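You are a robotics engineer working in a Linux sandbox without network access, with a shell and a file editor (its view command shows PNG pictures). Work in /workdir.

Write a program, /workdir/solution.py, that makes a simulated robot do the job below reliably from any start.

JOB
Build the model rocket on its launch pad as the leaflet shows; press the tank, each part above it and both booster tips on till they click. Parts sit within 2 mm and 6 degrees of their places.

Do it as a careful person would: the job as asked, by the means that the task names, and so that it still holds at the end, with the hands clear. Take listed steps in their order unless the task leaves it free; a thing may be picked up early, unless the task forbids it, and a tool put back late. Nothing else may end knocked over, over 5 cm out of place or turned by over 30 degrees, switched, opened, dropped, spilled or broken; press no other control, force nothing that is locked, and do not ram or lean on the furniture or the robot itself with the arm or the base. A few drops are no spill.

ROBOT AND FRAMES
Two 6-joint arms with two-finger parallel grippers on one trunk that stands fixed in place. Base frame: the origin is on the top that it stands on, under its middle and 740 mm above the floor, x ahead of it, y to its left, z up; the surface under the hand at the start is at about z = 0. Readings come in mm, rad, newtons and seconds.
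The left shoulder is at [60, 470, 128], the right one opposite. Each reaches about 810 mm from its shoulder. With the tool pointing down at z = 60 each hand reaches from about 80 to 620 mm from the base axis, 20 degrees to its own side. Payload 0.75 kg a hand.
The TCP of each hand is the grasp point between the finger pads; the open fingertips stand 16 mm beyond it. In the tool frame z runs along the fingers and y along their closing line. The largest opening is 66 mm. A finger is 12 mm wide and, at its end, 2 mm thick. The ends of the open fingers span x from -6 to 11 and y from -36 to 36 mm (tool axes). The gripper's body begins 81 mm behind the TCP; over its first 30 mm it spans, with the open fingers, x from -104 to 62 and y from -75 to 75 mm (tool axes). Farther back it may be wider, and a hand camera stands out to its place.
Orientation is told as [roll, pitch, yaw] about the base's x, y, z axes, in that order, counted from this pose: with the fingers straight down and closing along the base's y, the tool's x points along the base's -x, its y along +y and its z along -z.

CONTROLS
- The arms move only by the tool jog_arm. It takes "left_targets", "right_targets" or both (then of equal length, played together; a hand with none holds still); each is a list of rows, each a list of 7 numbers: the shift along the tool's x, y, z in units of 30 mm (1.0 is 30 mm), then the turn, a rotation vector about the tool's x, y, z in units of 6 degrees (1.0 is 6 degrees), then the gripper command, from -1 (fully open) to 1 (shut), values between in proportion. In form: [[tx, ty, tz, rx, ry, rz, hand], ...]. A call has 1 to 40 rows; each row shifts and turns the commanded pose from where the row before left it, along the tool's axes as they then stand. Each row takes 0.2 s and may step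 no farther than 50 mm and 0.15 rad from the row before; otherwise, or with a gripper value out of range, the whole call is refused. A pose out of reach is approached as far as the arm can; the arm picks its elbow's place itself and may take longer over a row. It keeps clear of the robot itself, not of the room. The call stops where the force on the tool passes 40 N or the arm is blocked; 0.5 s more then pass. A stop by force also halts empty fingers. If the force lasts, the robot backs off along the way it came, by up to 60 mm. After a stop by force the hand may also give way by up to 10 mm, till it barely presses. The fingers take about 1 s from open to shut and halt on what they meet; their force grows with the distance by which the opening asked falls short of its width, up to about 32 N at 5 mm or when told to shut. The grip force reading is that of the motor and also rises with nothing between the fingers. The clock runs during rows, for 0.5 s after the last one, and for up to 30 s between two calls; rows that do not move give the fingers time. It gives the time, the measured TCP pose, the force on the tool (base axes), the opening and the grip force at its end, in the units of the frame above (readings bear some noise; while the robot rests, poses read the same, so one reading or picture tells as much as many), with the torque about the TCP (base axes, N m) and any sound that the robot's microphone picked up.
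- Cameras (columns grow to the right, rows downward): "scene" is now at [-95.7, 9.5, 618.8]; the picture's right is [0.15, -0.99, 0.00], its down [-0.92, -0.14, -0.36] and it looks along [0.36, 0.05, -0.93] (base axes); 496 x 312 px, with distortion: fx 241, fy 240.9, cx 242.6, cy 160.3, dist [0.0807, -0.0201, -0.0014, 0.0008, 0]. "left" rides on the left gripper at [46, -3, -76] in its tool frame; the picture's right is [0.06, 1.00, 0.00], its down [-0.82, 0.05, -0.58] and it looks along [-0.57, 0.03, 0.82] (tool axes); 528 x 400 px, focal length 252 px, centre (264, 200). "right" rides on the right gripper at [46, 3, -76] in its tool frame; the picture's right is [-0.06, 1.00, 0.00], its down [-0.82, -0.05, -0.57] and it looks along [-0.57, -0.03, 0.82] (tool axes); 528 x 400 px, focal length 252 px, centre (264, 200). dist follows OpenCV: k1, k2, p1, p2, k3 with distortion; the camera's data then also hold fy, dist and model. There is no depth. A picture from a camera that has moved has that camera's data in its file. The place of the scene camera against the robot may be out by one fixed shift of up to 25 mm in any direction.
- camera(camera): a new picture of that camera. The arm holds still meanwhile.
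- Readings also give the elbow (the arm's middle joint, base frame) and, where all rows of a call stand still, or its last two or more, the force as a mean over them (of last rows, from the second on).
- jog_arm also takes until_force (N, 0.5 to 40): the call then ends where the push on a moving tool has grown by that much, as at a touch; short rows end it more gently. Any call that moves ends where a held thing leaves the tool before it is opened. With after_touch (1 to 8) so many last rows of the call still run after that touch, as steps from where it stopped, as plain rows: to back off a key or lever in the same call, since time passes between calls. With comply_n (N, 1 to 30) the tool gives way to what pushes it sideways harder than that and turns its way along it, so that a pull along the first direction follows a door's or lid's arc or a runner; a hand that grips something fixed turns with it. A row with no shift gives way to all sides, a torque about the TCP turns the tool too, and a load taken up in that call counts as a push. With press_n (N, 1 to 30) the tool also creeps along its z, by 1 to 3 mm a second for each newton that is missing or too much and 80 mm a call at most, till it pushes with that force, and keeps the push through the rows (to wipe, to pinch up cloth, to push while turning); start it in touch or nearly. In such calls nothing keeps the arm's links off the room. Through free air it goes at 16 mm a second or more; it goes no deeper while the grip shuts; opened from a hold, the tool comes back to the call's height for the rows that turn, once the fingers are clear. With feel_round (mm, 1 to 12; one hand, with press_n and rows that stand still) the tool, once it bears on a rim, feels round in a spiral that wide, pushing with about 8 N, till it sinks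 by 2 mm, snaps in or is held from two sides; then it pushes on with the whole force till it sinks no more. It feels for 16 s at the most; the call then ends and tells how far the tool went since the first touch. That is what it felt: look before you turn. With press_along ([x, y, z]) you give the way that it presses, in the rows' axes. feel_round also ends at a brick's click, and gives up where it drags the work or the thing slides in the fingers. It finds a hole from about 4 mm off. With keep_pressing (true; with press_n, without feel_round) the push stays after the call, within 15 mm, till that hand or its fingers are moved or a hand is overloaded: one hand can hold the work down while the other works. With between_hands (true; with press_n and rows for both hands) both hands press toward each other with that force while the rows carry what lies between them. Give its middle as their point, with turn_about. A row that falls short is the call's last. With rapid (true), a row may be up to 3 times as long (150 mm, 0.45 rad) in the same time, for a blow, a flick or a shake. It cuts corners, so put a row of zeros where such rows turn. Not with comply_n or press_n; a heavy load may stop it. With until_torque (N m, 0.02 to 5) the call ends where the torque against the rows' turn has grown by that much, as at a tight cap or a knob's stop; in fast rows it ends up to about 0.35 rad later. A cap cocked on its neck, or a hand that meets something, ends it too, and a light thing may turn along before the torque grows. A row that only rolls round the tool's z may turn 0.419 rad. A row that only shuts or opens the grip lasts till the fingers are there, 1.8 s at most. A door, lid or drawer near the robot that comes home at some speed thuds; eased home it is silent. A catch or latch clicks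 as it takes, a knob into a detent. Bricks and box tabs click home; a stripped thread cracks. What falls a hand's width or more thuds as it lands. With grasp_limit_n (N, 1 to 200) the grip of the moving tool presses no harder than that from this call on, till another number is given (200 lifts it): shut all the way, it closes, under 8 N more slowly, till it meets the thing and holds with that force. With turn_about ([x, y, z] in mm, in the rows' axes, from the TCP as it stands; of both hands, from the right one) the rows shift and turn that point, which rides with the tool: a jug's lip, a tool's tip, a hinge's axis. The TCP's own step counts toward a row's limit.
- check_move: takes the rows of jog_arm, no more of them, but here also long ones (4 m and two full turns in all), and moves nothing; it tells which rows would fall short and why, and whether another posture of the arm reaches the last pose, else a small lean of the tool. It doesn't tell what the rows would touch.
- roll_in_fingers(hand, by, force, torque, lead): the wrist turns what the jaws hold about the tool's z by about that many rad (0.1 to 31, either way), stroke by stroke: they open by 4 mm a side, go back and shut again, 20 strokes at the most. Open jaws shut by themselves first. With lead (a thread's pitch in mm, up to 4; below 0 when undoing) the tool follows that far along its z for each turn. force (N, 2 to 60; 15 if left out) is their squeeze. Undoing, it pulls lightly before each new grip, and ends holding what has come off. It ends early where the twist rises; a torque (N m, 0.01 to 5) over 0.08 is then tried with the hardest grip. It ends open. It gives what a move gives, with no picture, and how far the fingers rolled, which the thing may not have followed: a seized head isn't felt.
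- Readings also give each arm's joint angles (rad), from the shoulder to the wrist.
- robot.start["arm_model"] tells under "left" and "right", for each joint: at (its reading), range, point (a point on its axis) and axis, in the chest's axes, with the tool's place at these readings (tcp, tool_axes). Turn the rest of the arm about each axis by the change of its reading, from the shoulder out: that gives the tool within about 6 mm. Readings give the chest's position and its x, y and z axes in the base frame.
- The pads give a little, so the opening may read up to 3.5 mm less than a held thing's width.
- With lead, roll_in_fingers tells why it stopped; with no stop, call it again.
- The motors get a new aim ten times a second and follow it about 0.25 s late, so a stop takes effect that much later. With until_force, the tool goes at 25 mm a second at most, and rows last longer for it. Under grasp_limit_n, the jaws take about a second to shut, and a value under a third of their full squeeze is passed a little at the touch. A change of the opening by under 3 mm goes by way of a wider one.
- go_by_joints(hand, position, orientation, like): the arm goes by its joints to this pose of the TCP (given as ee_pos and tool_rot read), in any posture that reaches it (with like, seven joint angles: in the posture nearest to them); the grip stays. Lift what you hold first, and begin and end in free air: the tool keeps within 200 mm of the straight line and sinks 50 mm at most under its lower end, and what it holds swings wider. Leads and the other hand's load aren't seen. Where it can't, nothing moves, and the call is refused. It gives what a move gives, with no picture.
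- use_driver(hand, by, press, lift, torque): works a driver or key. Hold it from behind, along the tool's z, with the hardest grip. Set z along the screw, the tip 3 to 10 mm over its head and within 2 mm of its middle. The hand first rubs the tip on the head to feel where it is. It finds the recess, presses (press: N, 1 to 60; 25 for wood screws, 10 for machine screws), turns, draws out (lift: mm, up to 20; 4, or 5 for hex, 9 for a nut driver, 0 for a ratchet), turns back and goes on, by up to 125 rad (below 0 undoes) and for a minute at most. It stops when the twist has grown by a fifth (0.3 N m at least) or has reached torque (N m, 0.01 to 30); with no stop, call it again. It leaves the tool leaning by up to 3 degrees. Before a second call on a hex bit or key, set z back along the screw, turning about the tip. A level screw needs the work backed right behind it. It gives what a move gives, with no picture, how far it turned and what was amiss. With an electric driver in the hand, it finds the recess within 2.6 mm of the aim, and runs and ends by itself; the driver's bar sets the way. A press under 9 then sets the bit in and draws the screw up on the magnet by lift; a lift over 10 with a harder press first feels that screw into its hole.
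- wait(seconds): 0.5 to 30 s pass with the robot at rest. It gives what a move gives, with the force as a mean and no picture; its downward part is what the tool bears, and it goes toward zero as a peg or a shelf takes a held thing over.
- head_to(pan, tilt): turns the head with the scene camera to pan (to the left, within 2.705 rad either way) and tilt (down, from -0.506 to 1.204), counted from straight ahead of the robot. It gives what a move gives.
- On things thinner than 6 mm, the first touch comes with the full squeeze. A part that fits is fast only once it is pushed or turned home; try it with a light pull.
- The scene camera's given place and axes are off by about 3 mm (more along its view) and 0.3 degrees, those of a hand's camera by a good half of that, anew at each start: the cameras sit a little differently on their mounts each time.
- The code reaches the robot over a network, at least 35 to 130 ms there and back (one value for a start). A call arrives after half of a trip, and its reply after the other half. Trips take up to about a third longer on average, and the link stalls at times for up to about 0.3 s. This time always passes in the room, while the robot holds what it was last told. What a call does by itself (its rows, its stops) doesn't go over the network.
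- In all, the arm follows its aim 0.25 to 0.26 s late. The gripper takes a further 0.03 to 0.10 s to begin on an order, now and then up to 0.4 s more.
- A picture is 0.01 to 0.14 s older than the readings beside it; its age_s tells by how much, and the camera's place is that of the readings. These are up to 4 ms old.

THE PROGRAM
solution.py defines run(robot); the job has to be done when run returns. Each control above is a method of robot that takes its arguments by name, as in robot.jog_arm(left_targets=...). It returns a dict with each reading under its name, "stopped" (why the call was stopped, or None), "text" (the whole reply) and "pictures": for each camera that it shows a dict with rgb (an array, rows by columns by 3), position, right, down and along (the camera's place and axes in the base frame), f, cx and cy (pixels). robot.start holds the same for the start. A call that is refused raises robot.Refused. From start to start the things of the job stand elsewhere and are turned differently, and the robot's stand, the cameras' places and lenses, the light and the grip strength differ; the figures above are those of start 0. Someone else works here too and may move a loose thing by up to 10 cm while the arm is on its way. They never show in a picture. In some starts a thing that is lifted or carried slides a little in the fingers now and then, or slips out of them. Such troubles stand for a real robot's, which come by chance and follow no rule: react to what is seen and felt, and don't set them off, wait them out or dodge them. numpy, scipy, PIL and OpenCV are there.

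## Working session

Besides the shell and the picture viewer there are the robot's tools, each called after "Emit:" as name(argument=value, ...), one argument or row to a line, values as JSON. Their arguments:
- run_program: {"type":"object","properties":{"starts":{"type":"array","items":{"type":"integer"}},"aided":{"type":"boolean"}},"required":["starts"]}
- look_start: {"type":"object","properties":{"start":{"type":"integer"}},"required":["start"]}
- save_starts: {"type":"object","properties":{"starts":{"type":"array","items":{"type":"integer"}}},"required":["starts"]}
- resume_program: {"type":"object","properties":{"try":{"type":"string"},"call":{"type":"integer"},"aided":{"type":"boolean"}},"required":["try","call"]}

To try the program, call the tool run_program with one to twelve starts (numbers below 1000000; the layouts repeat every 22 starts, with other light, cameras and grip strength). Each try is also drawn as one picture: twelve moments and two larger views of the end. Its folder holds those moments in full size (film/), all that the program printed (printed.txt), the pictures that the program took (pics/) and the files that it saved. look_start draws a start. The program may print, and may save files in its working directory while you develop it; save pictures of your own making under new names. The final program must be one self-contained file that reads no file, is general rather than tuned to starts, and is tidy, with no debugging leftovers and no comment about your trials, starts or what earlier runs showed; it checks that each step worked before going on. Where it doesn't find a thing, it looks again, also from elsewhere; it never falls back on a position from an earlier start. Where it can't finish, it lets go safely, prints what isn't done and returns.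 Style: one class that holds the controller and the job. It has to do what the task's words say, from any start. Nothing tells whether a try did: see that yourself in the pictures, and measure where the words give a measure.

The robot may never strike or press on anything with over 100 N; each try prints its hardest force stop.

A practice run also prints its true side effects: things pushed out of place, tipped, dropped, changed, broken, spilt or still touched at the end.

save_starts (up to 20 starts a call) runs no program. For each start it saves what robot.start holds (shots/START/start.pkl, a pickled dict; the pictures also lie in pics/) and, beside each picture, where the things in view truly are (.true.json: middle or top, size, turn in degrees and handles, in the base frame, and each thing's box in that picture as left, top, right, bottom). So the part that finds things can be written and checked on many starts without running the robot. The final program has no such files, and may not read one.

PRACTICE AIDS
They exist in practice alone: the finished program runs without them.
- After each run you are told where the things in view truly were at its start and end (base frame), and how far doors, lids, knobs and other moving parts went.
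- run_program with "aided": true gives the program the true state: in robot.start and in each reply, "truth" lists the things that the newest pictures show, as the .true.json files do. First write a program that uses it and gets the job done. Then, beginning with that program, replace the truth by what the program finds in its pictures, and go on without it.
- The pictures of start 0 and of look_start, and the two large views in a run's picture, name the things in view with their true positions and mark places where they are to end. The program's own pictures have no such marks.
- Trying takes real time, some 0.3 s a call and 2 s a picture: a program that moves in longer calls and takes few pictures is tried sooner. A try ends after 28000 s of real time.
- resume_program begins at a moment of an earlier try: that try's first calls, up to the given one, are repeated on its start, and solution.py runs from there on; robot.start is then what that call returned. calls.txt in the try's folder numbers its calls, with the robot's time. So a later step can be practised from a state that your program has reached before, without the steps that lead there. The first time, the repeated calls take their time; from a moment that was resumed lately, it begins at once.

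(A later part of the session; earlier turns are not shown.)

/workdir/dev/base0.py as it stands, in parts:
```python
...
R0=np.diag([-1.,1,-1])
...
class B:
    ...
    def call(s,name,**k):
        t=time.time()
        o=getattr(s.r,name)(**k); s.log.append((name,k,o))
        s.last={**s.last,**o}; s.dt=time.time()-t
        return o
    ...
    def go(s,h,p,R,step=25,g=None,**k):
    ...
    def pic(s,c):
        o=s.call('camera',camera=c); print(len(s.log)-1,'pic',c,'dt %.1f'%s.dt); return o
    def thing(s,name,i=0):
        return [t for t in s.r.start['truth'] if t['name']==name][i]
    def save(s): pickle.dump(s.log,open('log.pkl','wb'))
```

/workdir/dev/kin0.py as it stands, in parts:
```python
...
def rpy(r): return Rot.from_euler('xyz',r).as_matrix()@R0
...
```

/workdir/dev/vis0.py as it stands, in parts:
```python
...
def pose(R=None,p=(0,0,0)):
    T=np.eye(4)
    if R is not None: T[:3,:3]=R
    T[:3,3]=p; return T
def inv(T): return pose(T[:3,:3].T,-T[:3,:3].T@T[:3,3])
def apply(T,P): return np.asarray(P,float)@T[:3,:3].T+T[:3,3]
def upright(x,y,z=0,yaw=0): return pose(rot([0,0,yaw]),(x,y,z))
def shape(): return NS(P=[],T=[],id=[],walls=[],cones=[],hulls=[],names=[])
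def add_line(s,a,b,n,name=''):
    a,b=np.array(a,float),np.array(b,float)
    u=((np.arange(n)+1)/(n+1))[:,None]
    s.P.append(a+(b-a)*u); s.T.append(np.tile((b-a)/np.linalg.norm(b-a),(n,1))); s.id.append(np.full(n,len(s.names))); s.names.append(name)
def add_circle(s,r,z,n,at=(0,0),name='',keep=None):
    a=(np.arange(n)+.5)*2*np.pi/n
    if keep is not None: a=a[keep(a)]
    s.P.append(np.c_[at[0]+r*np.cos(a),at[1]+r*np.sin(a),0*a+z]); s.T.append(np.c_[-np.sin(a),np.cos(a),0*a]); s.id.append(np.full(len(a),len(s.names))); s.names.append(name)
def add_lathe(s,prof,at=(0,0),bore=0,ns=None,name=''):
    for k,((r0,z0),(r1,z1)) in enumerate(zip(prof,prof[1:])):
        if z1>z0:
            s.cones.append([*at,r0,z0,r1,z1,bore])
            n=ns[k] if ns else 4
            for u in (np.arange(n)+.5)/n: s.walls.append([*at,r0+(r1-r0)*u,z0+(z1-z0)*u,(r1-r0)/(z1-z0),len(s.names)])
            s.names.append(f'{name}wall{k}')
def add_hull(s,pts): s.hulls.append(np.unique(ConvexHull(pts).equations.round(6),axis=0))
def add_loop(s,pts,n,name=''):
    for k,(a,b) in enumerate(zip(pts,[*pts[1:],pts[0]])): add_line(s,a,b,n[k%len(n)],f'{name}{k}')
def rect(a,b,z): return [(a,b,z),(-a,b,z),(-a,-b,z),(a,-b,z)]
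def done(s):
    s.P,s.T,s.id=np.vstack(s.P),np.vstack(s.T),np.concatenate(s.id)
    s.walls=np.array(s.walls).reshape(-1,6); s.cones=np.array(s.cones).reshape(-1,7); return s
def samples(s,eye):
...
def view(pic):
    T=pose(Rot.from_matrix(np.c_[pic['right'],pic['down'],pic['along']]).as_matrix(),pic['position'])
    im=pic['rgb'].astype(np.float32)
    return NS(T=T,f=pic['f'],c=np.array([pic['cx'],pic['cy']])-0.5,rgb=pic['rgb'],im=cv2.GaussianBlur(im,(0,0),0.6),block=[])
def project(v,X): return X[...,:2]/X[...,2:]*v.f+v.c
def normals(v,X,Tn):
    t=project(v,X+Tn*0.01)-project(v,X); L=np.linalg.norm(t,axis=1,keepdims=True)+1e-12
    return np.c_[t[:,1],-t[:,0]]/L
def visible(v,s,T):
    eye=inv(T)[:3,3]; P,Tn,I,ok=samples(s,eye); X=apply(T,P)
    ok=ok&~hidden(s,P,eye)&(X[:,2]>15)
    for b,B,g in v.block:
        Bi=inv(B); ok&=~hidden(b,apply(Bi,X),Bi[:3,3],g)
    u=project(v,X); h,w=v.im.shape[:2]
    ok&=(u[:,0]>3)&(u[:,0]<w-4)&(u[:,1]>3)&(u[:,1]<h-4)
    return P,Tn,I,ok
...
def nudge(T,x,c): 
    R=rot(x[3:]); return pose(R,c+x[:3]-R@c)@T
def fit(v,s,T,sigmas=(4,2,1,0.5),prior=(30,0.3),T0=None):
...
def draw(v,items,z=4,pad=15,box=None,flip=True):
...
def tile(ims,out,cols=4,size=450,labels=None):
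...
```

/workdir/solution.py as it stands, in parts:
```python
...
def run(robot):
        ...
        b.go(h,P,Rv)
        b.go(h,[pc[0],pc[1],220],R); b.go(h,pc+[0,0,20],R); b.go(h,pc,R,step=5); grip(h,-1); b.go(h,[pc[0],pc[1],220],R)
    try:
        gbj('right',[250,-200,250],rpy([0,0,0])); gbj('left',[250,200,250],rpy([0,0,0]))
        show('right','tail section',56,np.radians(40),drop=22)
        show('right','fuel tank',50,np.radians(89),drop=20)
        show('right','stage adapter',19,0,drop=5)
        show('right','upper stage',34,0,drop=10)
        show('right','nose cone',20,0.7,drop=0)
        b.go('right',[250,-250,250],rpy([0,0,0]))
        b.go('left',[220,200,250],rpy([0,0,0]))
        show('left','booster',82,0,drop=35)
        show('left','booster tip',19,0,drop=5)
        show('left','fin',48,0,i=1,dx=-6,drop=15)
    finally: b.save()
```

```bash
cd /workdir; cat > dev/parts0.py <<'EOF'
from vis0 import *
def rpeg(s,r,z0,zc,rt,z1,n=24):
    add_lathe(s,[(r,z0),(r,zc),(rt,z1)],ns=[2,0],name='peg')
    add_circle(s,r,z0,n,name='pegfoot'); add_circle(s,r,zc,n,name='pegsh'); add_circle(s,rt,z1,n,name='pegtop')
def key(s,a,b,z0,zc,ch,z1):
    add_hull(s,rect(a,b,z0)+rect(a,b,zc)+rect(a-ch,b-ch,z1))
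    add_loop(s,rect(a,b,z0),(8,5),'keyfoot'); add_loop(s,rect(a,b,zc),(8,5),'keysh'); add_loop(s,rect(a-ch,b-ch,z1),(8,5),'keytop')
    for p,q in zip(rect(a,b,z0),rect(a,b,zc)): add_line(s,p,q,3,'keyv')
def pad(z1=10,r2=69,z2=14,a=11.5,b=8,zc=33,ch=2):
    s=shape(); add_lathe(s,[(72,0),(72,z1),(r2,z2)],ns=[1,0])
    add_circle(s,72,0,100,name='foot'); add_circle(s,72,z1,100,name='sh'); add_circle(s,r2,z2,100,name='top')
    key(s,a,b,z2,zc,ch,35); return done(s)
def tail(H=62,a=11,b=7,zc=70.3,ch=1.5,ri=16,ro=22,wb=5.5,wn=2.6,zb=6,sa=11.8,sb=8.3,top=72):
    s=shape(); add_lathe(s,[(26,0),(26,H)],ns=[14]); add_circle(s,26,0,56,name='foot')
    add_circle(s,26,H,64,name='top',keep=lambda t:np.abs(np.sin(2*t))<0.97)
    key(s,a,b,H,zc,ch,top); add_loop(s,rect(sa,sb,0),(8,5),'sock')
    e=np.sqrt(26**2-wn**2)
    for k in range(4):
        T=upright(0,0,0,np.pi/4+k*np.pi/2)
        q=apply(T,[(e,wn,H),(ro,wn,H),(ro,wb,H),(ri,wb,H),(ri,-wb,H),(ro,-wb,H),(ro,-wn,H),(e,-wn,H)])
        for p0,p1,n,nm in zip(q,q[1:],(2,1,3,5,3,1,2),('neck','lip','side','back','side','lip','neck')): add_line(s,p0,p1,n,nm)
        for p in (q[0],q[-1]): add_line(s,p,[p[0],p[1],zb],10,'slot')
        add_line(s,[*q[0][:2],zb],[*q[-1][:2],zb],2,'slotend')
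    return done(s)
def tank(H=58,r=11,zc=65.5,rt=9.5,b0=43.5,b1=49.5,c=41,ro=14,ri=11.6,z0=6,z1=20,rc=12.5,sa=11.3,sb=7.3,top=67):
    s=shape(); add_lathe(s,[(26,0),(26,H)],ns=[14]); add_circle(s,26,0,56,name='foot'); add_circle(s,26,H,56,name='top')
    add_circle(s,26,b0,40,name='b0'); add_circle(s,26,b1,40,name='b1'); rpeg(s,r,H,zc,rt,top); add_loop(s,rect(sa,sb,0),(8,5),'sock')
    for x in (c,-c):
        add_lathe(s,[(ro,z0),(ro,z1)],(x,0),ri,[3],'ring')
        for rr,z,nm in((ro,z0,'ro0'),(ro,z1,'ro1'),(ri,z0,'ri0'),(rc,z1,'ri1')): add_circle(s,rr,z,28,(x,0),nm)
    return done(s)
def adapter(z1=9,r2=19,H=22,r=11,zc=29.5,rt=9.5,sr=11.3,top=31):
    s=shape(); add_lathe(s,[(26,0),(26,z1),(r2,H)],ns=[3,4]); add_circle(s,26,0,56,name='foot'); add_circle(s,26,z1,56,name='sh'); add_circle(s,r2,H,44,name='top')
    rpeg(s,r,H,zc,rt,top); add_circle(s,sr,0,24,name='sock'); return done(s)
def upper(H=40,r=9,zc=47.5,rt=7.5,sr=11.3,top=49):
    s=shape(); add_lathe(s,[(19,0),(19,H)],ns=[12]); add_circle(s,19,0,44,name='foot'); add_circle(s,19,H,44,name='top')
    rpeg(s,r,H,zc,rt,top); add_circle(s,sr,0,24,name='sock'); return done(s)
def ogive(R,z1,H,rs,sr):
    us=np.array([.15,.3,.45,.6,.72,.84,.93,1]); prof=[(R,0),(R,z1)]+[(r,z1+u*(H-z1)) for r,u in zip(rs,us)]
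    s=shape(); add_lathe(s,prof,ns=[3]+[2]*8); add_circle(s,R,0,44,name='foot'); add_circle(s,sr,0,24,name='sock')
    for r,z in prof[2:]: add_circle(s,r,z,40,name='ring')
    return done(s)
def booster(rn=8,r1=6,zn=10,r2=8.5,z2=14,rb=11,zc=72,H=90,r=7,zs=94.7,rt=5.8,top=96):
    s=shape(); add_lathe(s,[(rn,0),(r1,zn),(r2,zn),(rb,z2),(rb,zc),(13.5,zc),(13.5,H)],ns=[3,0,1,14,0,5])
    for rr,z,nm in((rn,0,'foot'),(r1,zn,'noz'),(r2,zn,'base'),(rb,z2,'taper'),(rb,zc,'under'),(13.5,zc,'collar'),(13.5,H,'top')): add_circle(s,rr,z,32,name=nm)
    rpeg(s,r,H,zs,rt,top,20); return done(s)
def fin(t=2.25,tb=5,wb=5,xk=14,zk=18,L=50,H=54,c=1.2,zc=2,Hb=54):
    s=shape()
    bar=lambda g,z:[(g,wb-g,z),(g,g-wb,z),(tb-g,g-wb,z),(tb-g,wb-g,z)]
    add_hull(s,bar(0,H)+bar(0,zc)+bar(c,0)); add_loop(s,bar(0,H),(5,2,0,2),'bartop'); add_loop(s,bar(c,0),(4,1,0,1),'barfoot'); add_loop(s,bar(0,zc),(5,2,0,2),'barsh')
    for p,q in zip(bar(0,H),bar(0,zc)): add_line(s,p,q,12,'barv')
    pts=[]
    for g in (1,-1):
        o=[(tb,g*t,Hb),(xk,g*t,Hb),(L,g*t,zk),(L,g*t,zc),(tb,g*t,zc)]; pts+=o+[(L-c,g*(t-c),0),(tb,g*(t-c),0)]
        for p,q,n,nm in zip(o,o[1:],(4,14,5,10),('bltop','slope','tipv','blsh')): add_line(s,p,q,n,nm)
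        add_line(s,pts[-2],pts[-1],10,'blfoot'); add_line(s,(tb,g*t,H),(tb,g*wb,H),1,'lip')
    add_line(s,(L,t,zk),(L,-t,zk),2,'knee'); add_line(s,(xk,t,Hb),(xk,-t,Hb),2,'crest')
    add_hull(s,pts); return done(s)
def fingers(w):
    s=shape()
    for g in (1,-1):
        q=[(10.5,0,13.5),(1,0,13),(10.5,2,13.5),(1,2,13),(21,24,-40),(-20.5,5.8,-40),(21,5.8,-40),(-20.5,24,-40)]
        add_hull(s,[(x,g*(y+w/2),z) for x,y,z in q])
        add_hull(s,[(x,g*(y+w/2),z) for x in(-25,30) for y in (6,34) for z in (-40,-70)])
    s.P=s.T=[np.zeros((0,3))]; s.id=[[]]; return done(s)
EOF
cat > dev/calib.py <<'EOF'
import sys; sys.path.insert(0,'dev')
from parts0 import *
from kin0 import rpy
import pickle, inspect
from scipy.optimize import least_squares
np.set_printoptions(suppress=True,linewidth=200,precision=2)
def load(run):
    L=pickle.load(open(f'runs/{run}/log.pkl','rb')); last={}; out={}
    for i,(n,k,o) in enumerate(L):
        last={**last,**o}
        if n=='camera' and k['camera']!='scene':
            h=k['camera']; v=view(o['pictures'][h]); v.h=h; v.i=i; v.rd=last; v.truth=o.get('truth')
            v.tool={a:pose(rpy(last[a+'_tool_rot']),last[a+'_ee_pos']) for a in('left','right')}
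            v.block=[(fingers(last[h+'_grip_width']),inv(v.T)@v.tool[h],1.0)]
            out[i]=v
    return out
def true_pose(t):
    T=upright(*t['centre'][:2],t['foot_top_z'][0],np.radians(t['yaw']))
    return T@pose(p=(-25,0,0)) if t['name']=='fin' else T
def multi(v,s,T,n=25,sp=5,sr=0.05,seed=0):
    rng=np.random.default_rng(seed); best=None
    for k in range(n):
        Tk=nudge(T,rng.normal(size=6)*([sp]*3+[sr]*3)*(k>0),apply(T,s.P.mean(0)))
        r=fit(v,s,Tk,prior=(15,.1),T0=T)
        if r.n and (best is None or r.wt.sum()>best.wt.sum()): best=r
    return best
def calibrate(fn,obs,free,fixed={},rounds=4,prior=2.0):
    par={k:p.default for k,p in inspect.signature(fn).parameters.items()}; par.update(fixed); x0=np.array([par[k] for k in free],float)
    Ts=[T for v,T in obs]
    for sg in ([3,2,1.2,.8,.5,.5])[-rounds:]:
        s=fn(**par); rs=[fit(v,s,T,sigmas=(sg,),prior=(5,.1)) for (v,_),T in zip(obs,Ts)]; Ts=[r.T for r in rs]; mid=s.P.mean(0)
        def res(x):
            s=fn(**{**par,**dict(zip(free,x))}); out=[(x[:len(free)]-x0)/prior]
            for j,((v,_),r) in enumerate(zip(obs,rs)):
                d=x[len(free)+6*j:][:6]; T=nudge(r.T,d,apply(r.T,mid))
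                if not hasattr(r,'ok2'): r.ok2=r.ok
                P=samples(s,inv(T)[:3,3])[0][r.ok]
                out+=[np.sqrt(r.wt)*((project(v,apply(T,P))-r.hit)*r.nrm).sum(1),d*[.05,.05,.05,3,3,3]]
            return np.concatenate(out)
        o=least_squares(res,np.r_[[par[k] for k in free],np.zeros(6*len(obs))],max_nfev=3,method='trf')
        par.update(zip(free,o.x)); Ts=[nudge(r.T,o.x[len(free)+6*j:][:6],apply(r.T,mid)) for j,r in enumerate(rs)]
    sd=np.sqrt(np.diag(np.linalg.inv(o.jac.T@o.jac)))*0.4
    print(fn.__name__,', '.join(f'{k}={par[k]:.2f}(±{e:.2f})' for k,e in zip(free,sd)))
    s=fn(**par); rs=[fit(v,s,T,sigmas=(.5,),prior=(5,.1)) for (v,_),T in zip(obs,Ts)]
    print('  ',[(v.i,round(float(r.score),2),round(float(r.rms),2)) for (v,_),r in zip(obs,rs)])
    return s,rs
EOF
cat > /tmp/a.py <<'EOF'
import sys; sys.path.insert(0,'dev')
from calib import *
A=load('003_start0'); B=load('005_start0')
def on_table(v,name,i=0): return inv(v.T)@true_pose([t for t in v.truth if t['name']==name][i])
def held(fn,name,ids,i=0):
    s=fn(); v=B[ids[0]]; r=multi(v,s,on_table(v,name,i)); obs=[(v,r.T)]
    v=B[ids[1]]; r=multi(v,s,on_table(v,name,i)); obs.append((v,r.T))
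    v=B[ids[3]]; r=multi(v,s,r.T); obs.append((v,r.T)); h=v.h; G=inv(v.tool[h])@v.T@r.T
    for j in ids[4:]:
        v=B[j]; T=inv(v.T)@v.tool[h]@G; r=multi(v,s,T,n=60,sp=8,sr=.07)
        v.block.append((fingers(v.rd[h+'_grip_width']),r.T@inv(G),1.5)); obs.append((v,fit(v,s,r.T).T))
    return obs
O={}
O['pad']=[(v,multi(v,pad(),on_table(v,'launch pad')).T) for v in (A[6],A[10],A[14],B[40],B[37])]
O['tail']=[(v,multi(v,tail(),on_table(v,'tail section')).T) for v in (A[18],A[22])]+held(tail,'tail section',[6,9,11,13,17,19,23,26])
O['tank']=[(v,multi(v,tank(),on_table(v,'fuel tank')).T) for v in (A[26],A[30])]+held(tank,'fuel tank',[37,40,42,44,48,50,54,57])
O['adapter']=[(v,multi(v,adapter(),on_table(v,'stage adapter')).T) for v in (A[42],)]+held(adapter,'stage adapter',[68,71,73,75,79,81,85,88])
O['upper']=[(v,multi(v,upper(),on_table(v,'upper stage')).T) for v in (A[34],)]+held(upper,'upper stage',[99,102,104,106,110,112,116,119])
O['fin']=[(v,multi(v,fin(),on_table(v,'fin',k)).T) for v,k in ((A[47],0),(A[47],2),(A[51],0))]+held(fin,'fin',[225,228,230,232,236,238,242,245],1)
pickle.dump(O,open('/tmp/obs.pkl','wb'))
ims=[];lab=[]
for k,fn in (('pad',pad),('tail',tail),('tank',tank),('adapter',adapter),('upper',upper),('fin',fin)):
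    for v,T in O[k]: ims.append(draw(v,[(fn(),T)],z=2,pad=8)); lab.append(v.i)
tile(ims,'/tmp/m.png',cols=9,size=220,labels=lab)
EOF
time python3 /tmp/a.py
```

```text
real	1m26.497s
user	1m19.882s
sys	0m2.479s
```

View /tmp/m.png

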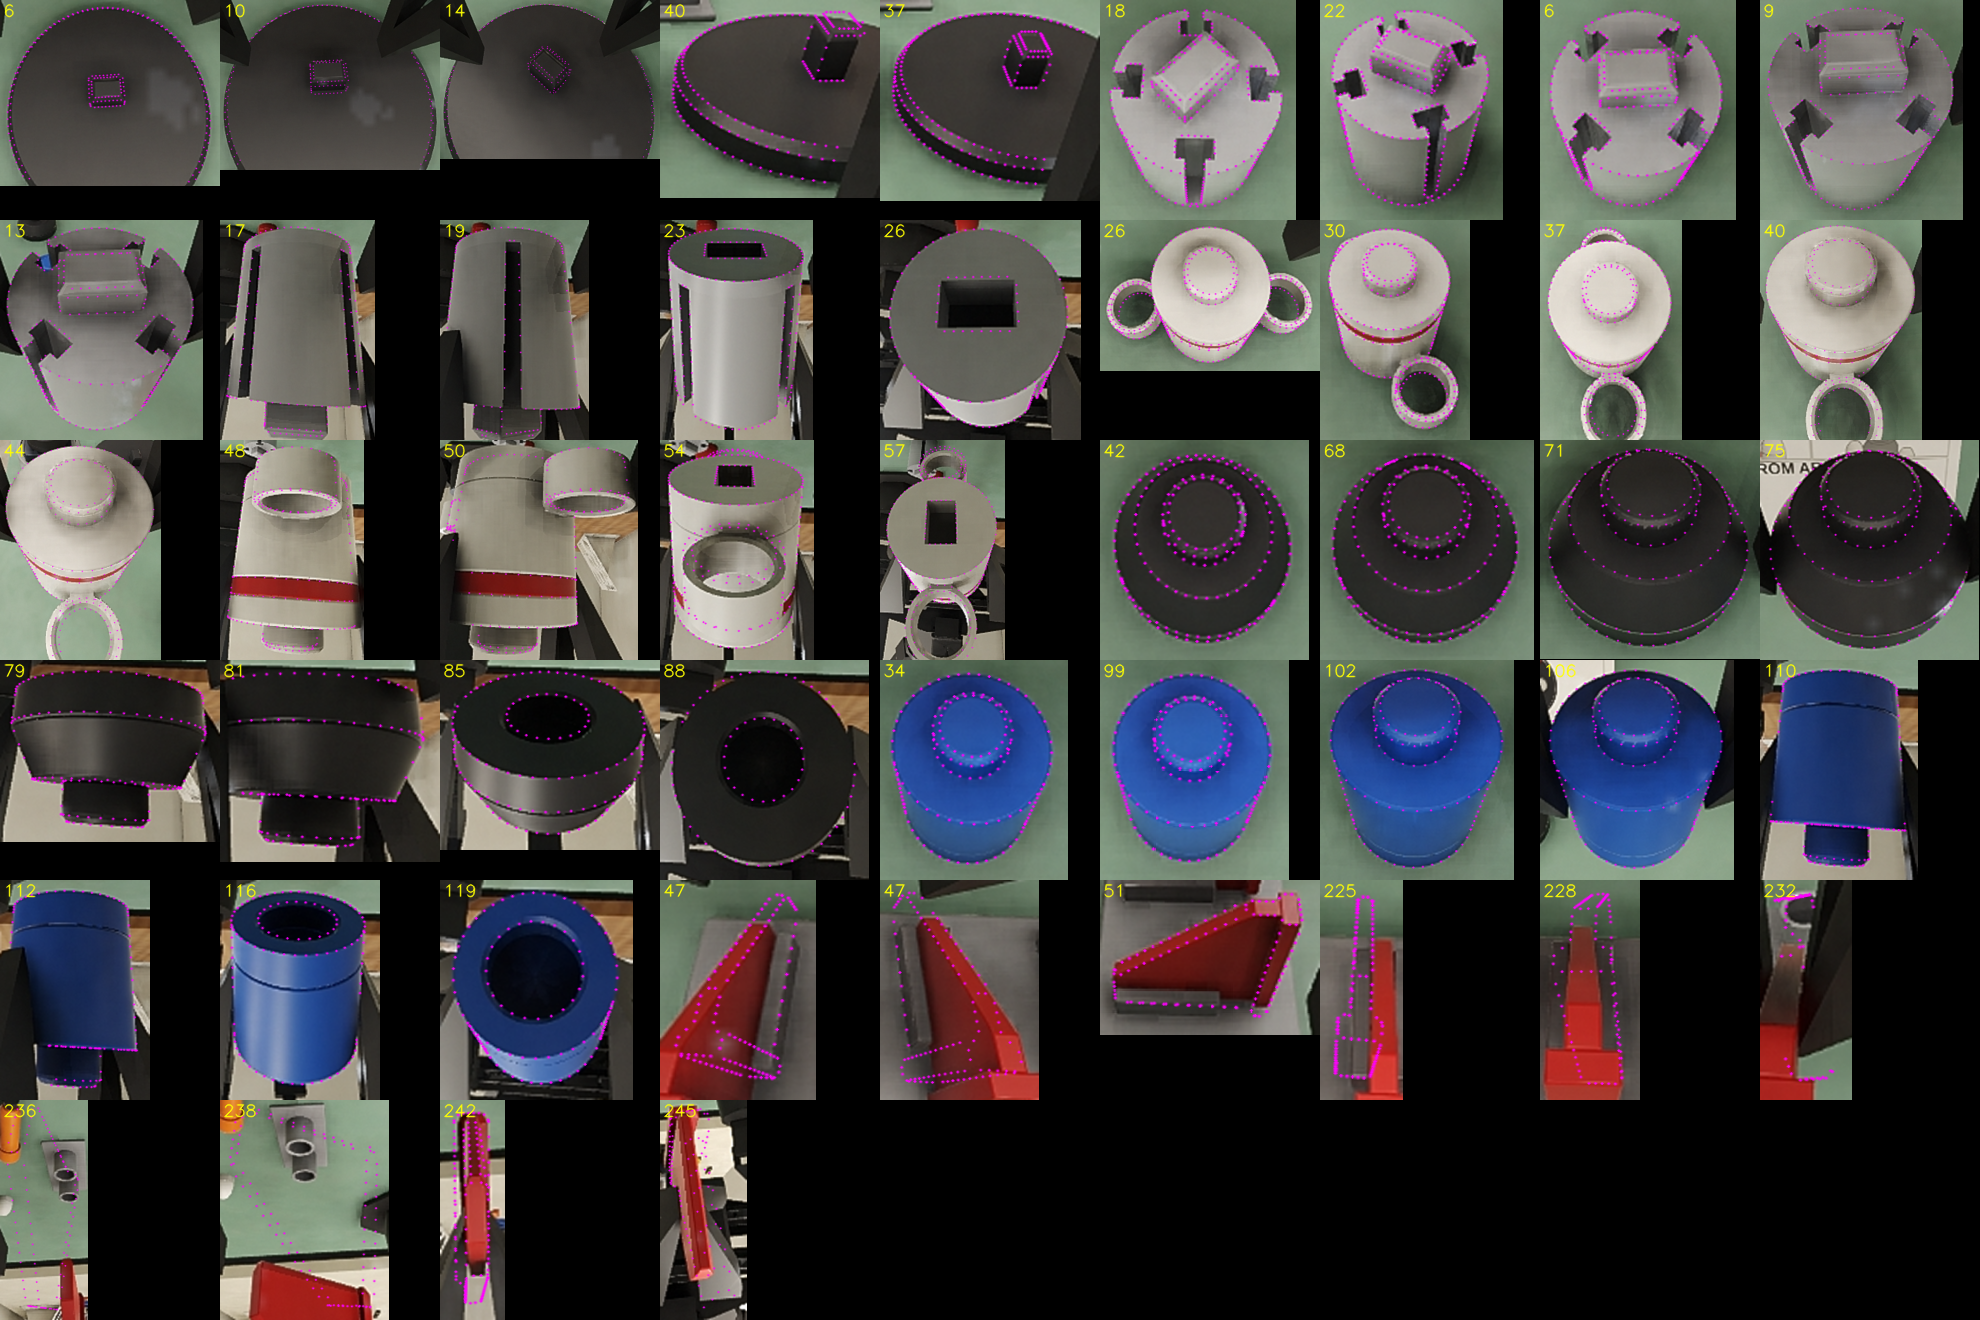

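```bash
cd /workdir; cat >> dev/vis0.py <<'EOF'
def edge_maps(v,im=None):
    im=v.im if im is None else im
    if im.ndim==2: im=im[...,None]
    gx,gy=(cv2.Sobel(im,cv2.CV_32F,a,b,scale=1/8).reshape(im.shape) for a,b in((1,0),(0,1)))
    xx,xy,yy=(gx*gx).sum(2),(gx*gy).sum(2),(gy*gy).sum(2); out=[]
    for a in np.arange(8)*np.pi/8:
        c,s=np.cos(a),np.sin(a); e=(c*c*xx+2*c*s*xy+s*s*yy); e=e*(e/(xx+yy+1e-3))**3
        out.append(np.pad(cv2.GaussianBlur((e/(e+36)).astype(np.float32),(0,0),1.0),100))
    return out
def shift(v,s,T,maps,R=40):
    P,Tn,I,ok=visible(v,s,T); X=apply(T,P[ok]); u=np.round(project(v,X)).astype(int)+100
    n=normals(v,X,Tn[ok]@T[:3,:3].T); k=np.round(np.arctan2(n[:,1],n[:,0])*8/np.pi).astype(int)%8
    S=sum(maps[j][y-R:y+R+1,x-R:x+R+1] for (x,y),j in zip(u,k))/len(u)
    y,x=np.unravel_index(S.argmax(),S.shape)
    return pose(p=(*(np.array([x-R,y-R])*X[:,2].mean()/v.f),0))@T,S.max()
EOF
cat > /tmp/a.py <<'EOF'
import sys; sys.path.insert(0,'dev')
from calib import *
A=load('003_start0'); B=load('005_start0')
O=pickle.load(open('/tmp/obs.pkl','rb'))
def on_table(v,name,i=0): return inv(v.T)@true_pose([t for t in v.truth if t['name']==name][i])
def search(v,s,T,R=40,n=40,sr=.06):
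    f=v.im; red=(f[...,0]-f[...,1])/(f[...,0]+f[...,1]+20)
    maps=edge_maps(v,np.clip(red,0.1,0.4)*300 if s is F else None); rng=np.random.default_rng(0); c=[]
    for k in range(n):
        Tk=nudge(T,rng.normal(size=6)*[2,2,8,sr,sr,sr],apply(T,s.P.mean(0))); c.append(shift(v,s,Tk,maps,R))
    c.sort(key=lambda a:-a[1])
    return max((fit(v,s,T,sigmas=(2,1,.5),prior=(5,.1)) for T,_ in c[:6]),key=lambda r:r.wt.sum() if r.n else 0)
F=fin(); obs=[]
for v,k in ((A[47],0),(A[47],1),(A[47],2),(A[51],0),(B[225],1),(B[228],1)): obs.append((v,search(v,F,on_table(v,'fin',k),30).T))
v=B[232]; r=search(v,F,obs[-1][1],15); obs.append((v,r.T)); G=inv(v.tool['left'])@v.T@r.T; print(G)
for j in (236,238,242,245):
    v=B[j]; r=search(v,F,inv(v.T)@v.tool['left']@G,60,80,.1); v.block.append((fingers(4.4),r.T@inv(G),1.5)); obs.append((v,fit(v,F,r.T,(2,1,.5)).T))
O['fin']=obs
pickle.dump(O,open('/tmp/obs.pkl','wb'))
tile([draw(v,[(F,T)],z=4,pad=8) for v,T in obs],'/tmp/m.png',cols=6,size=320,labels=[v.i for v,T in obs])
calibrate(pad,O['pad'],['z1','r2','z2','a','b','zc','ch'])
calibrate(tail,O['tail'],['H','a','b','zc','ch','ri','ro','wb','wn','zb','sa','sb','top'])
calibrate(tank,[o for o in O['tank'] if o[0].i not in(54,57)],['H','r','zc','rt','b0','b1','c','ro','ri','z0','z1','rc','top'])
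calibrate(adapter,[o for o in O['adapter'] if o[0].i not in(88,)],['z1','r2','H','r','zc','rt','sr','top'])
calibrate(upper,O['upper'],['H','r','zc','rt','sr','top'])
EOF
time python3 /tmp/a.py
```

```text
[[-1.   -0.02  0.02 29.45]
 [-0.02  1.    0.01  0.37]
 [-0.02  0.01 -1.   40.07]
 [ 0.    0.    0.    1.  ]]
pad z1=10.34(±0.08), r2=68.29(±0.04), z2=14.93(±0.07), a=10.91(±0.03), b=7.52(±0.03), zc=32.30(±0.09), ch=1.95(±0.04)
   [(6, 0.71, 0.45), (10, 0.62, 0.51), (14, 0.71, 0.39), (40, 0.8, 0.38), (37, 0.78, 0.32)]
tail H=59.95(±0.06), a=10.99(±0.02), b=7.11(±0.02), zc=69.32(±0.07), ch=1.82(±0.02), ri=16.56(±0.02), ro=21.95(±0.03), wb=5.34(±0.02), wn=2.81(±0.01), zb=6.05(±0.07), sa=11.18(±0.04), sb=7.27(±0.04), top=71.36(±0.07)
   [(18, 0.84, 0.25), (22, 0.85, 0.29), (6, 0.84, 0.28), (9, 0.84, 0.3), (13, 0.82, 0.32), (17, 0.86, 0.3), (19, 0.82, 0.33), (23, 0.87, 0.22), (26, 0.89, 0.21)]
tank H=58.22(±0.11), r=11.36(±0.01), zc=65.72(±0.11), rt=10.38(±0.02), b0=43.56(±0.10), b1=50.19(±0.10), c=41.19(±0.03), ro=13.96(±0.02), ri=12.03(±0.03), z0=6.56(±0.09), z1=20.90(±0.09), rc=12.26(±0.02), top=67.30(±0.11)
   [(26, 0.69, 0.45), (30, 0.7, 0.47), (37, 0.61, 0.51), (40, 0.7, 0.39), (44, 0.7, 0.41), (48, 0.66, 0.44), (50, 0.62, 0.52)]
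adapter z1=10.04(±0.04), r2=19.02(±0.02), H=22.18(±0.05), r=11.11(±0.02), zc=29.85(±0.06), rt=9.74(±0.03), sr=11.37(±0.10), top=31.11(±0.06)
   [(42, 0.82, 0.29), (68, 0.82, 0.33), (71, 0.77, 0.39), (75, 0.74, 0.38), (79, 0.81, 0.35), (81, 0.71, 0.36), (85, 0.72, 0.35)]
upper H=40.00(±0.08), r=8.95(±0.01), zc=47.81(±0.09), rt=7.47(±0.02), sr=11.20(±0.04), top=48.99(±0.09)
   [(34, 0.83, 0.29), (99, 0.83, 0.31), (102, 0.81, 0.31), (106, 0.83, 0.31), (110, 0.82, 0.34), (112, 0.84, 0.28), (116, 0.73, 0.36), (119, 0.83, 0.3)]
real	0m24.966s
user	0m28.099s
sys	0m2.173s
```

View /tmp/m.png

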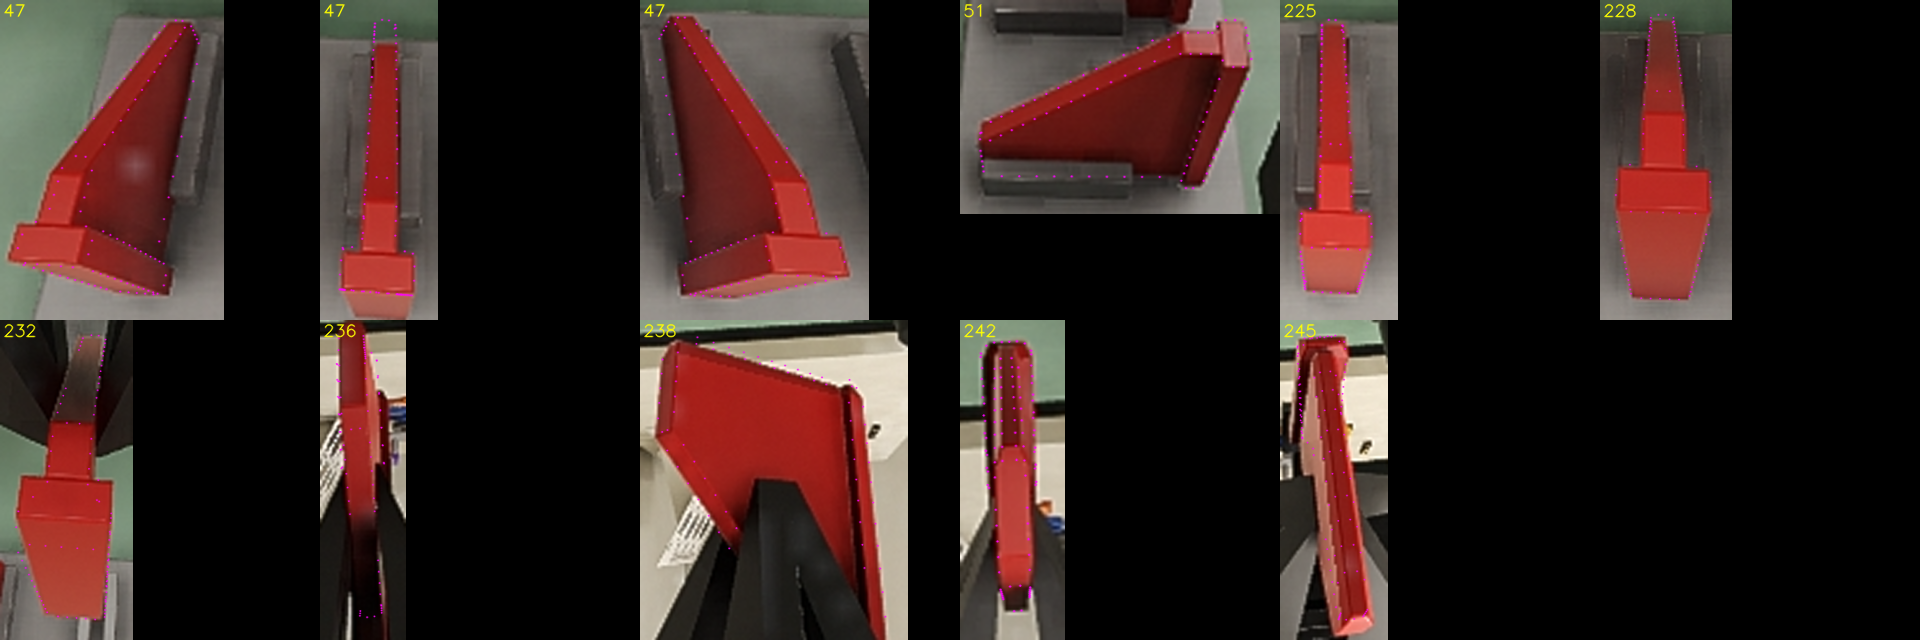

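```bash
cd /workdir; cat > /tmp/a.py <<'EOF'
import sys; sys.path.insert(0,'dev')
from calib import *
A=load('003_start0'); B=load('005_start0')
O=pickle.load(open('/tmp/obs.pkl','rb'))
obs=[O['fin'][k] for k in (0,2,3,4,5,6,8)]
fx=dict(t=2.5,tb=4.8,xk=12,zk=18,c=1.3)
s=fin(**fx); obs=[(v,multi(v,s,T,20,1.5,.03).T) for v,T in obs]
s,rs=calibrate(fin,obs,['t','tb','wb','xk','zk','L','c','zc','Hb'],fx,rounds=5)
ims=[draw(v,[(s,r.T)],z=4,pad=8) for (v,T),r in zip(obs,rs)]
def on_table(v,name,i=0): return inv(v.T)@true_pose([t for t in v.truth if t['name']==name][i])
def search(v,s,T,R=40,n=30,sr=.06):
    maps=edge_maps(v); rng=np.random.default_rng(0); c=[]
    for k in range(n):
        Tk=nudge(T,rng.normal(size=6)*[2,2,6,sr,sr,sr],apply(T,s.P.mean(0))); c.append(shift(v,s,Tk,maps,R))
    c.sort(key=lambda a:-a[1])
    return max((fit(v,s,T,sigmas=(2,1,.5),prior=(5,.05)) for T,_ in c[:6]),key=lambda r:r.wt.sum() if r.n else 0)
def nose(z1=10,r0=18.7,r1=18,r2=16.7,r3=14.8,r4=12.6,r5=9.6,r6=6.2,r7=1.5,sr=9.3): return ogive(19,z1,48,[r0,r1,r2,r3,r4,r5,r6,r7],sr)
N=nose(); obs=[(A[38],search(A[38],N,on_table(A[38],'nose cone')).T)]
for j in (130,133): obs.append((B[j],search(B[j],N,on_table(B[j],'nose cone')).T))
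v=B[137]; r=search(v,N,obs[-1][1],15); obs.append((v,r.T)); G=inv(v.tool['right'])@v.T@r.T
for j in (141,143,147,150):
    v=B[j]; r=search(v,N,inv(v.T)@v.tool['right']@G,40); v.block.append((fingers(37),r.T@inv(G),1.5)); obs.append((v,fit(v,N,r.T,(2,1,.5)).T))
s,rs=calibrate(nose,obs,['r0','r1','r2','r3','r4','r5','r6','r7','sr'],rounds=5)
ims+=[draw(v,[(s,r.T)],z=4,pad=8) for (v,T),r in zip(obs,rs)]
tile(ims,'/tmp/m.png',cols=5,size=380)
EOF
time python3 /tmp/a.py
```

```text
fin t=2.60(±0.03), tb=4.81(±0.05), wb=5.21(±0.05), xk=11.56(±0.12), zk=16.36(±0.20), L=51.83(±0.36), c=0.01(±0.05), zc=0.07(±0.10), Hb=54.00(±0.12)
   [(47, 0.77, 0.29), (47, 0.77, 0.34), (51, 0.85, 0.31), (225, 0.9, 0.22), (228, 0.89, 0.19), (232, 0.85, 0.36), (238, 0.88, 0.23)]
nose r0=19.00(±0.03), r1=18.13(±0.03), r2=16.73(±0.03), r3=15.05(±0.03), r4=12.98(±0.03), r5=10.42(±0.03), r6=6.20(±0.03), r7=1.84(±0.02), sr=9.24(±0.04)
   [(38, 0.48, 0.4), (130, 0.47, 0.41), (133, 0.5, 0.41), (137, 0.47, 0.45), (141, 0.55, 0.42), (143, 0.48, 0.39), (147, 0.6, 0.46), (150, 0.86, 0.32)]
real	0m15.534s
user	0m17.207s
sys	0m1.008s
```

View /tmp/m.png

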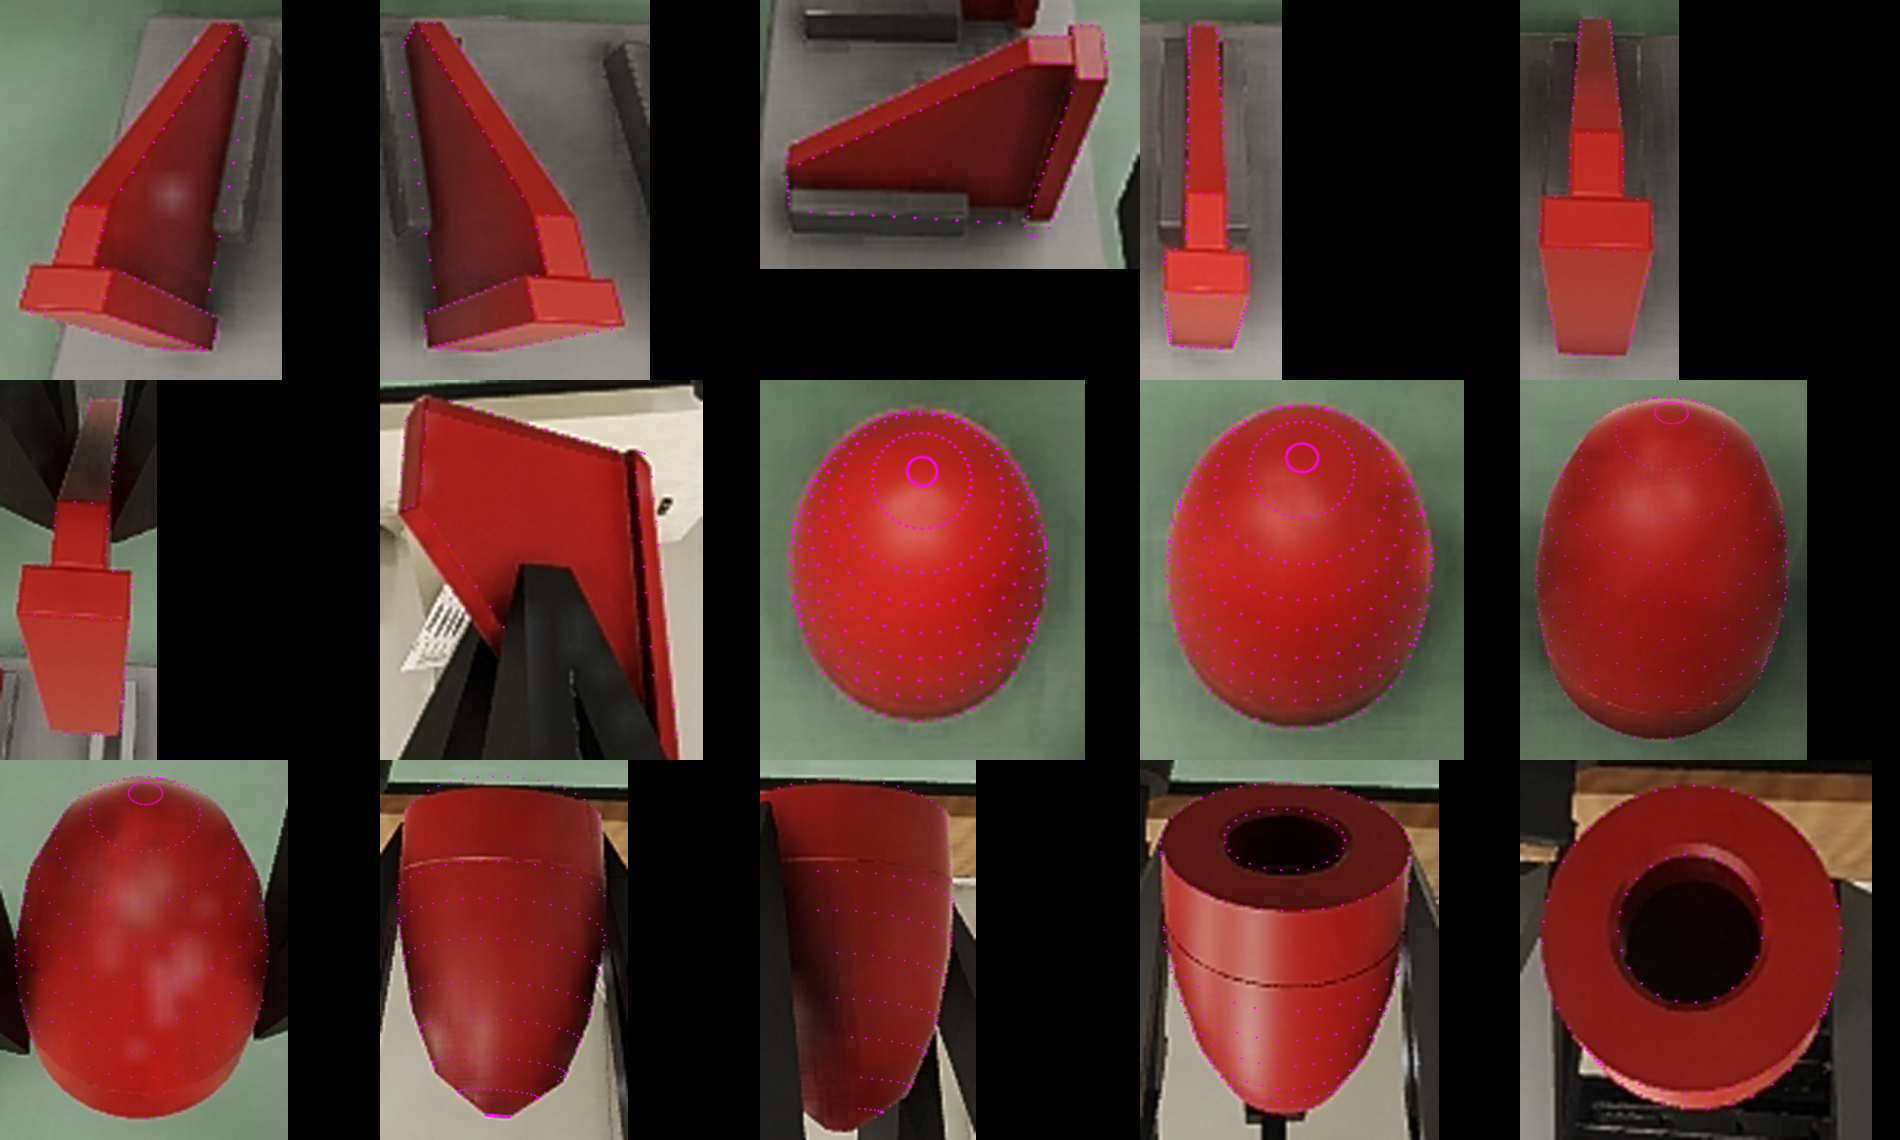

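```bash
cd /workdir; cat dev/base0.py - > solution.py <<'EOF'
def to_rpy(R): return [float(x) for x in Rot.from_matrix(R@R0).as_euler('xyz')]
def run(robot):
    b=B(robot); rng=np.random.default_rng(1)
    def gbj(h,p,R):
        try:
            o=b.call('go_by_joints',hand=h,position=[float(x) for x in p],orientation=to_rpy(R)); b.cmd[h]=(np.array(p,float),R)
        except robot.Refused as e: print('refused',e)
    c=np.array(b.thing('launch pad')['centre'],float); c[2]=0
    try:
        gbj('right',[250,-300,280],rpy([0,0,0])); gbj('left',[250,300,280],rpy([0,0,0]))
        for h,s in (('right',-1),('left',1)):
            R=rpy([0,0,0]); p=c+[0,0,170]
            b.go(h,p+[0,0,60],R); b.go(h,p,R); b.pic(h)
            # small to-and-fro moves
            for d in ([20,0,0],[-20,0,0],[0,20,0],[0,-20,0],[0,0,-30]):
                b.go(h,p+d,R); b.go(h,p,R); b.pic(h)
            for w in ([.15,0,0],[-.15,0,0],[0,.15,0],[0,-.15,0],[0,0,.15],[0,0,-.15]):
                b.go(h,p,rpy(w)); b.go(h,p,R); b.pic(h)
            for k in range(16):
                yaw=-s*(-0.8+3.6*k/15); R=rpy([0,0,yaw])
                if k%2: R=Rot.from_rotvec([*rng.normal(size=2)*.15,0]).as_matrix()@R
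                z=rng.uniform(140,260)
                p=c+[0,0,z]+rpy([0,0,yaw])[:,0]*rng.uniform(-10,z*.15)+rpy([0,0,yaw])[:,1]*rng.uniform(-40,40)
                p[0]=max(p[0],c[0]-20)
                o=b.go(h,p,R); b.pic(h)
                if 'out of reach' in o['text']: print(o['text']); gbj(h,c+[30,0,230],R)
            b.go(h,[250,s*300,280],rpy([0,0,0]))
    finally: b.save()
EOF
```

```text
(no output)
```

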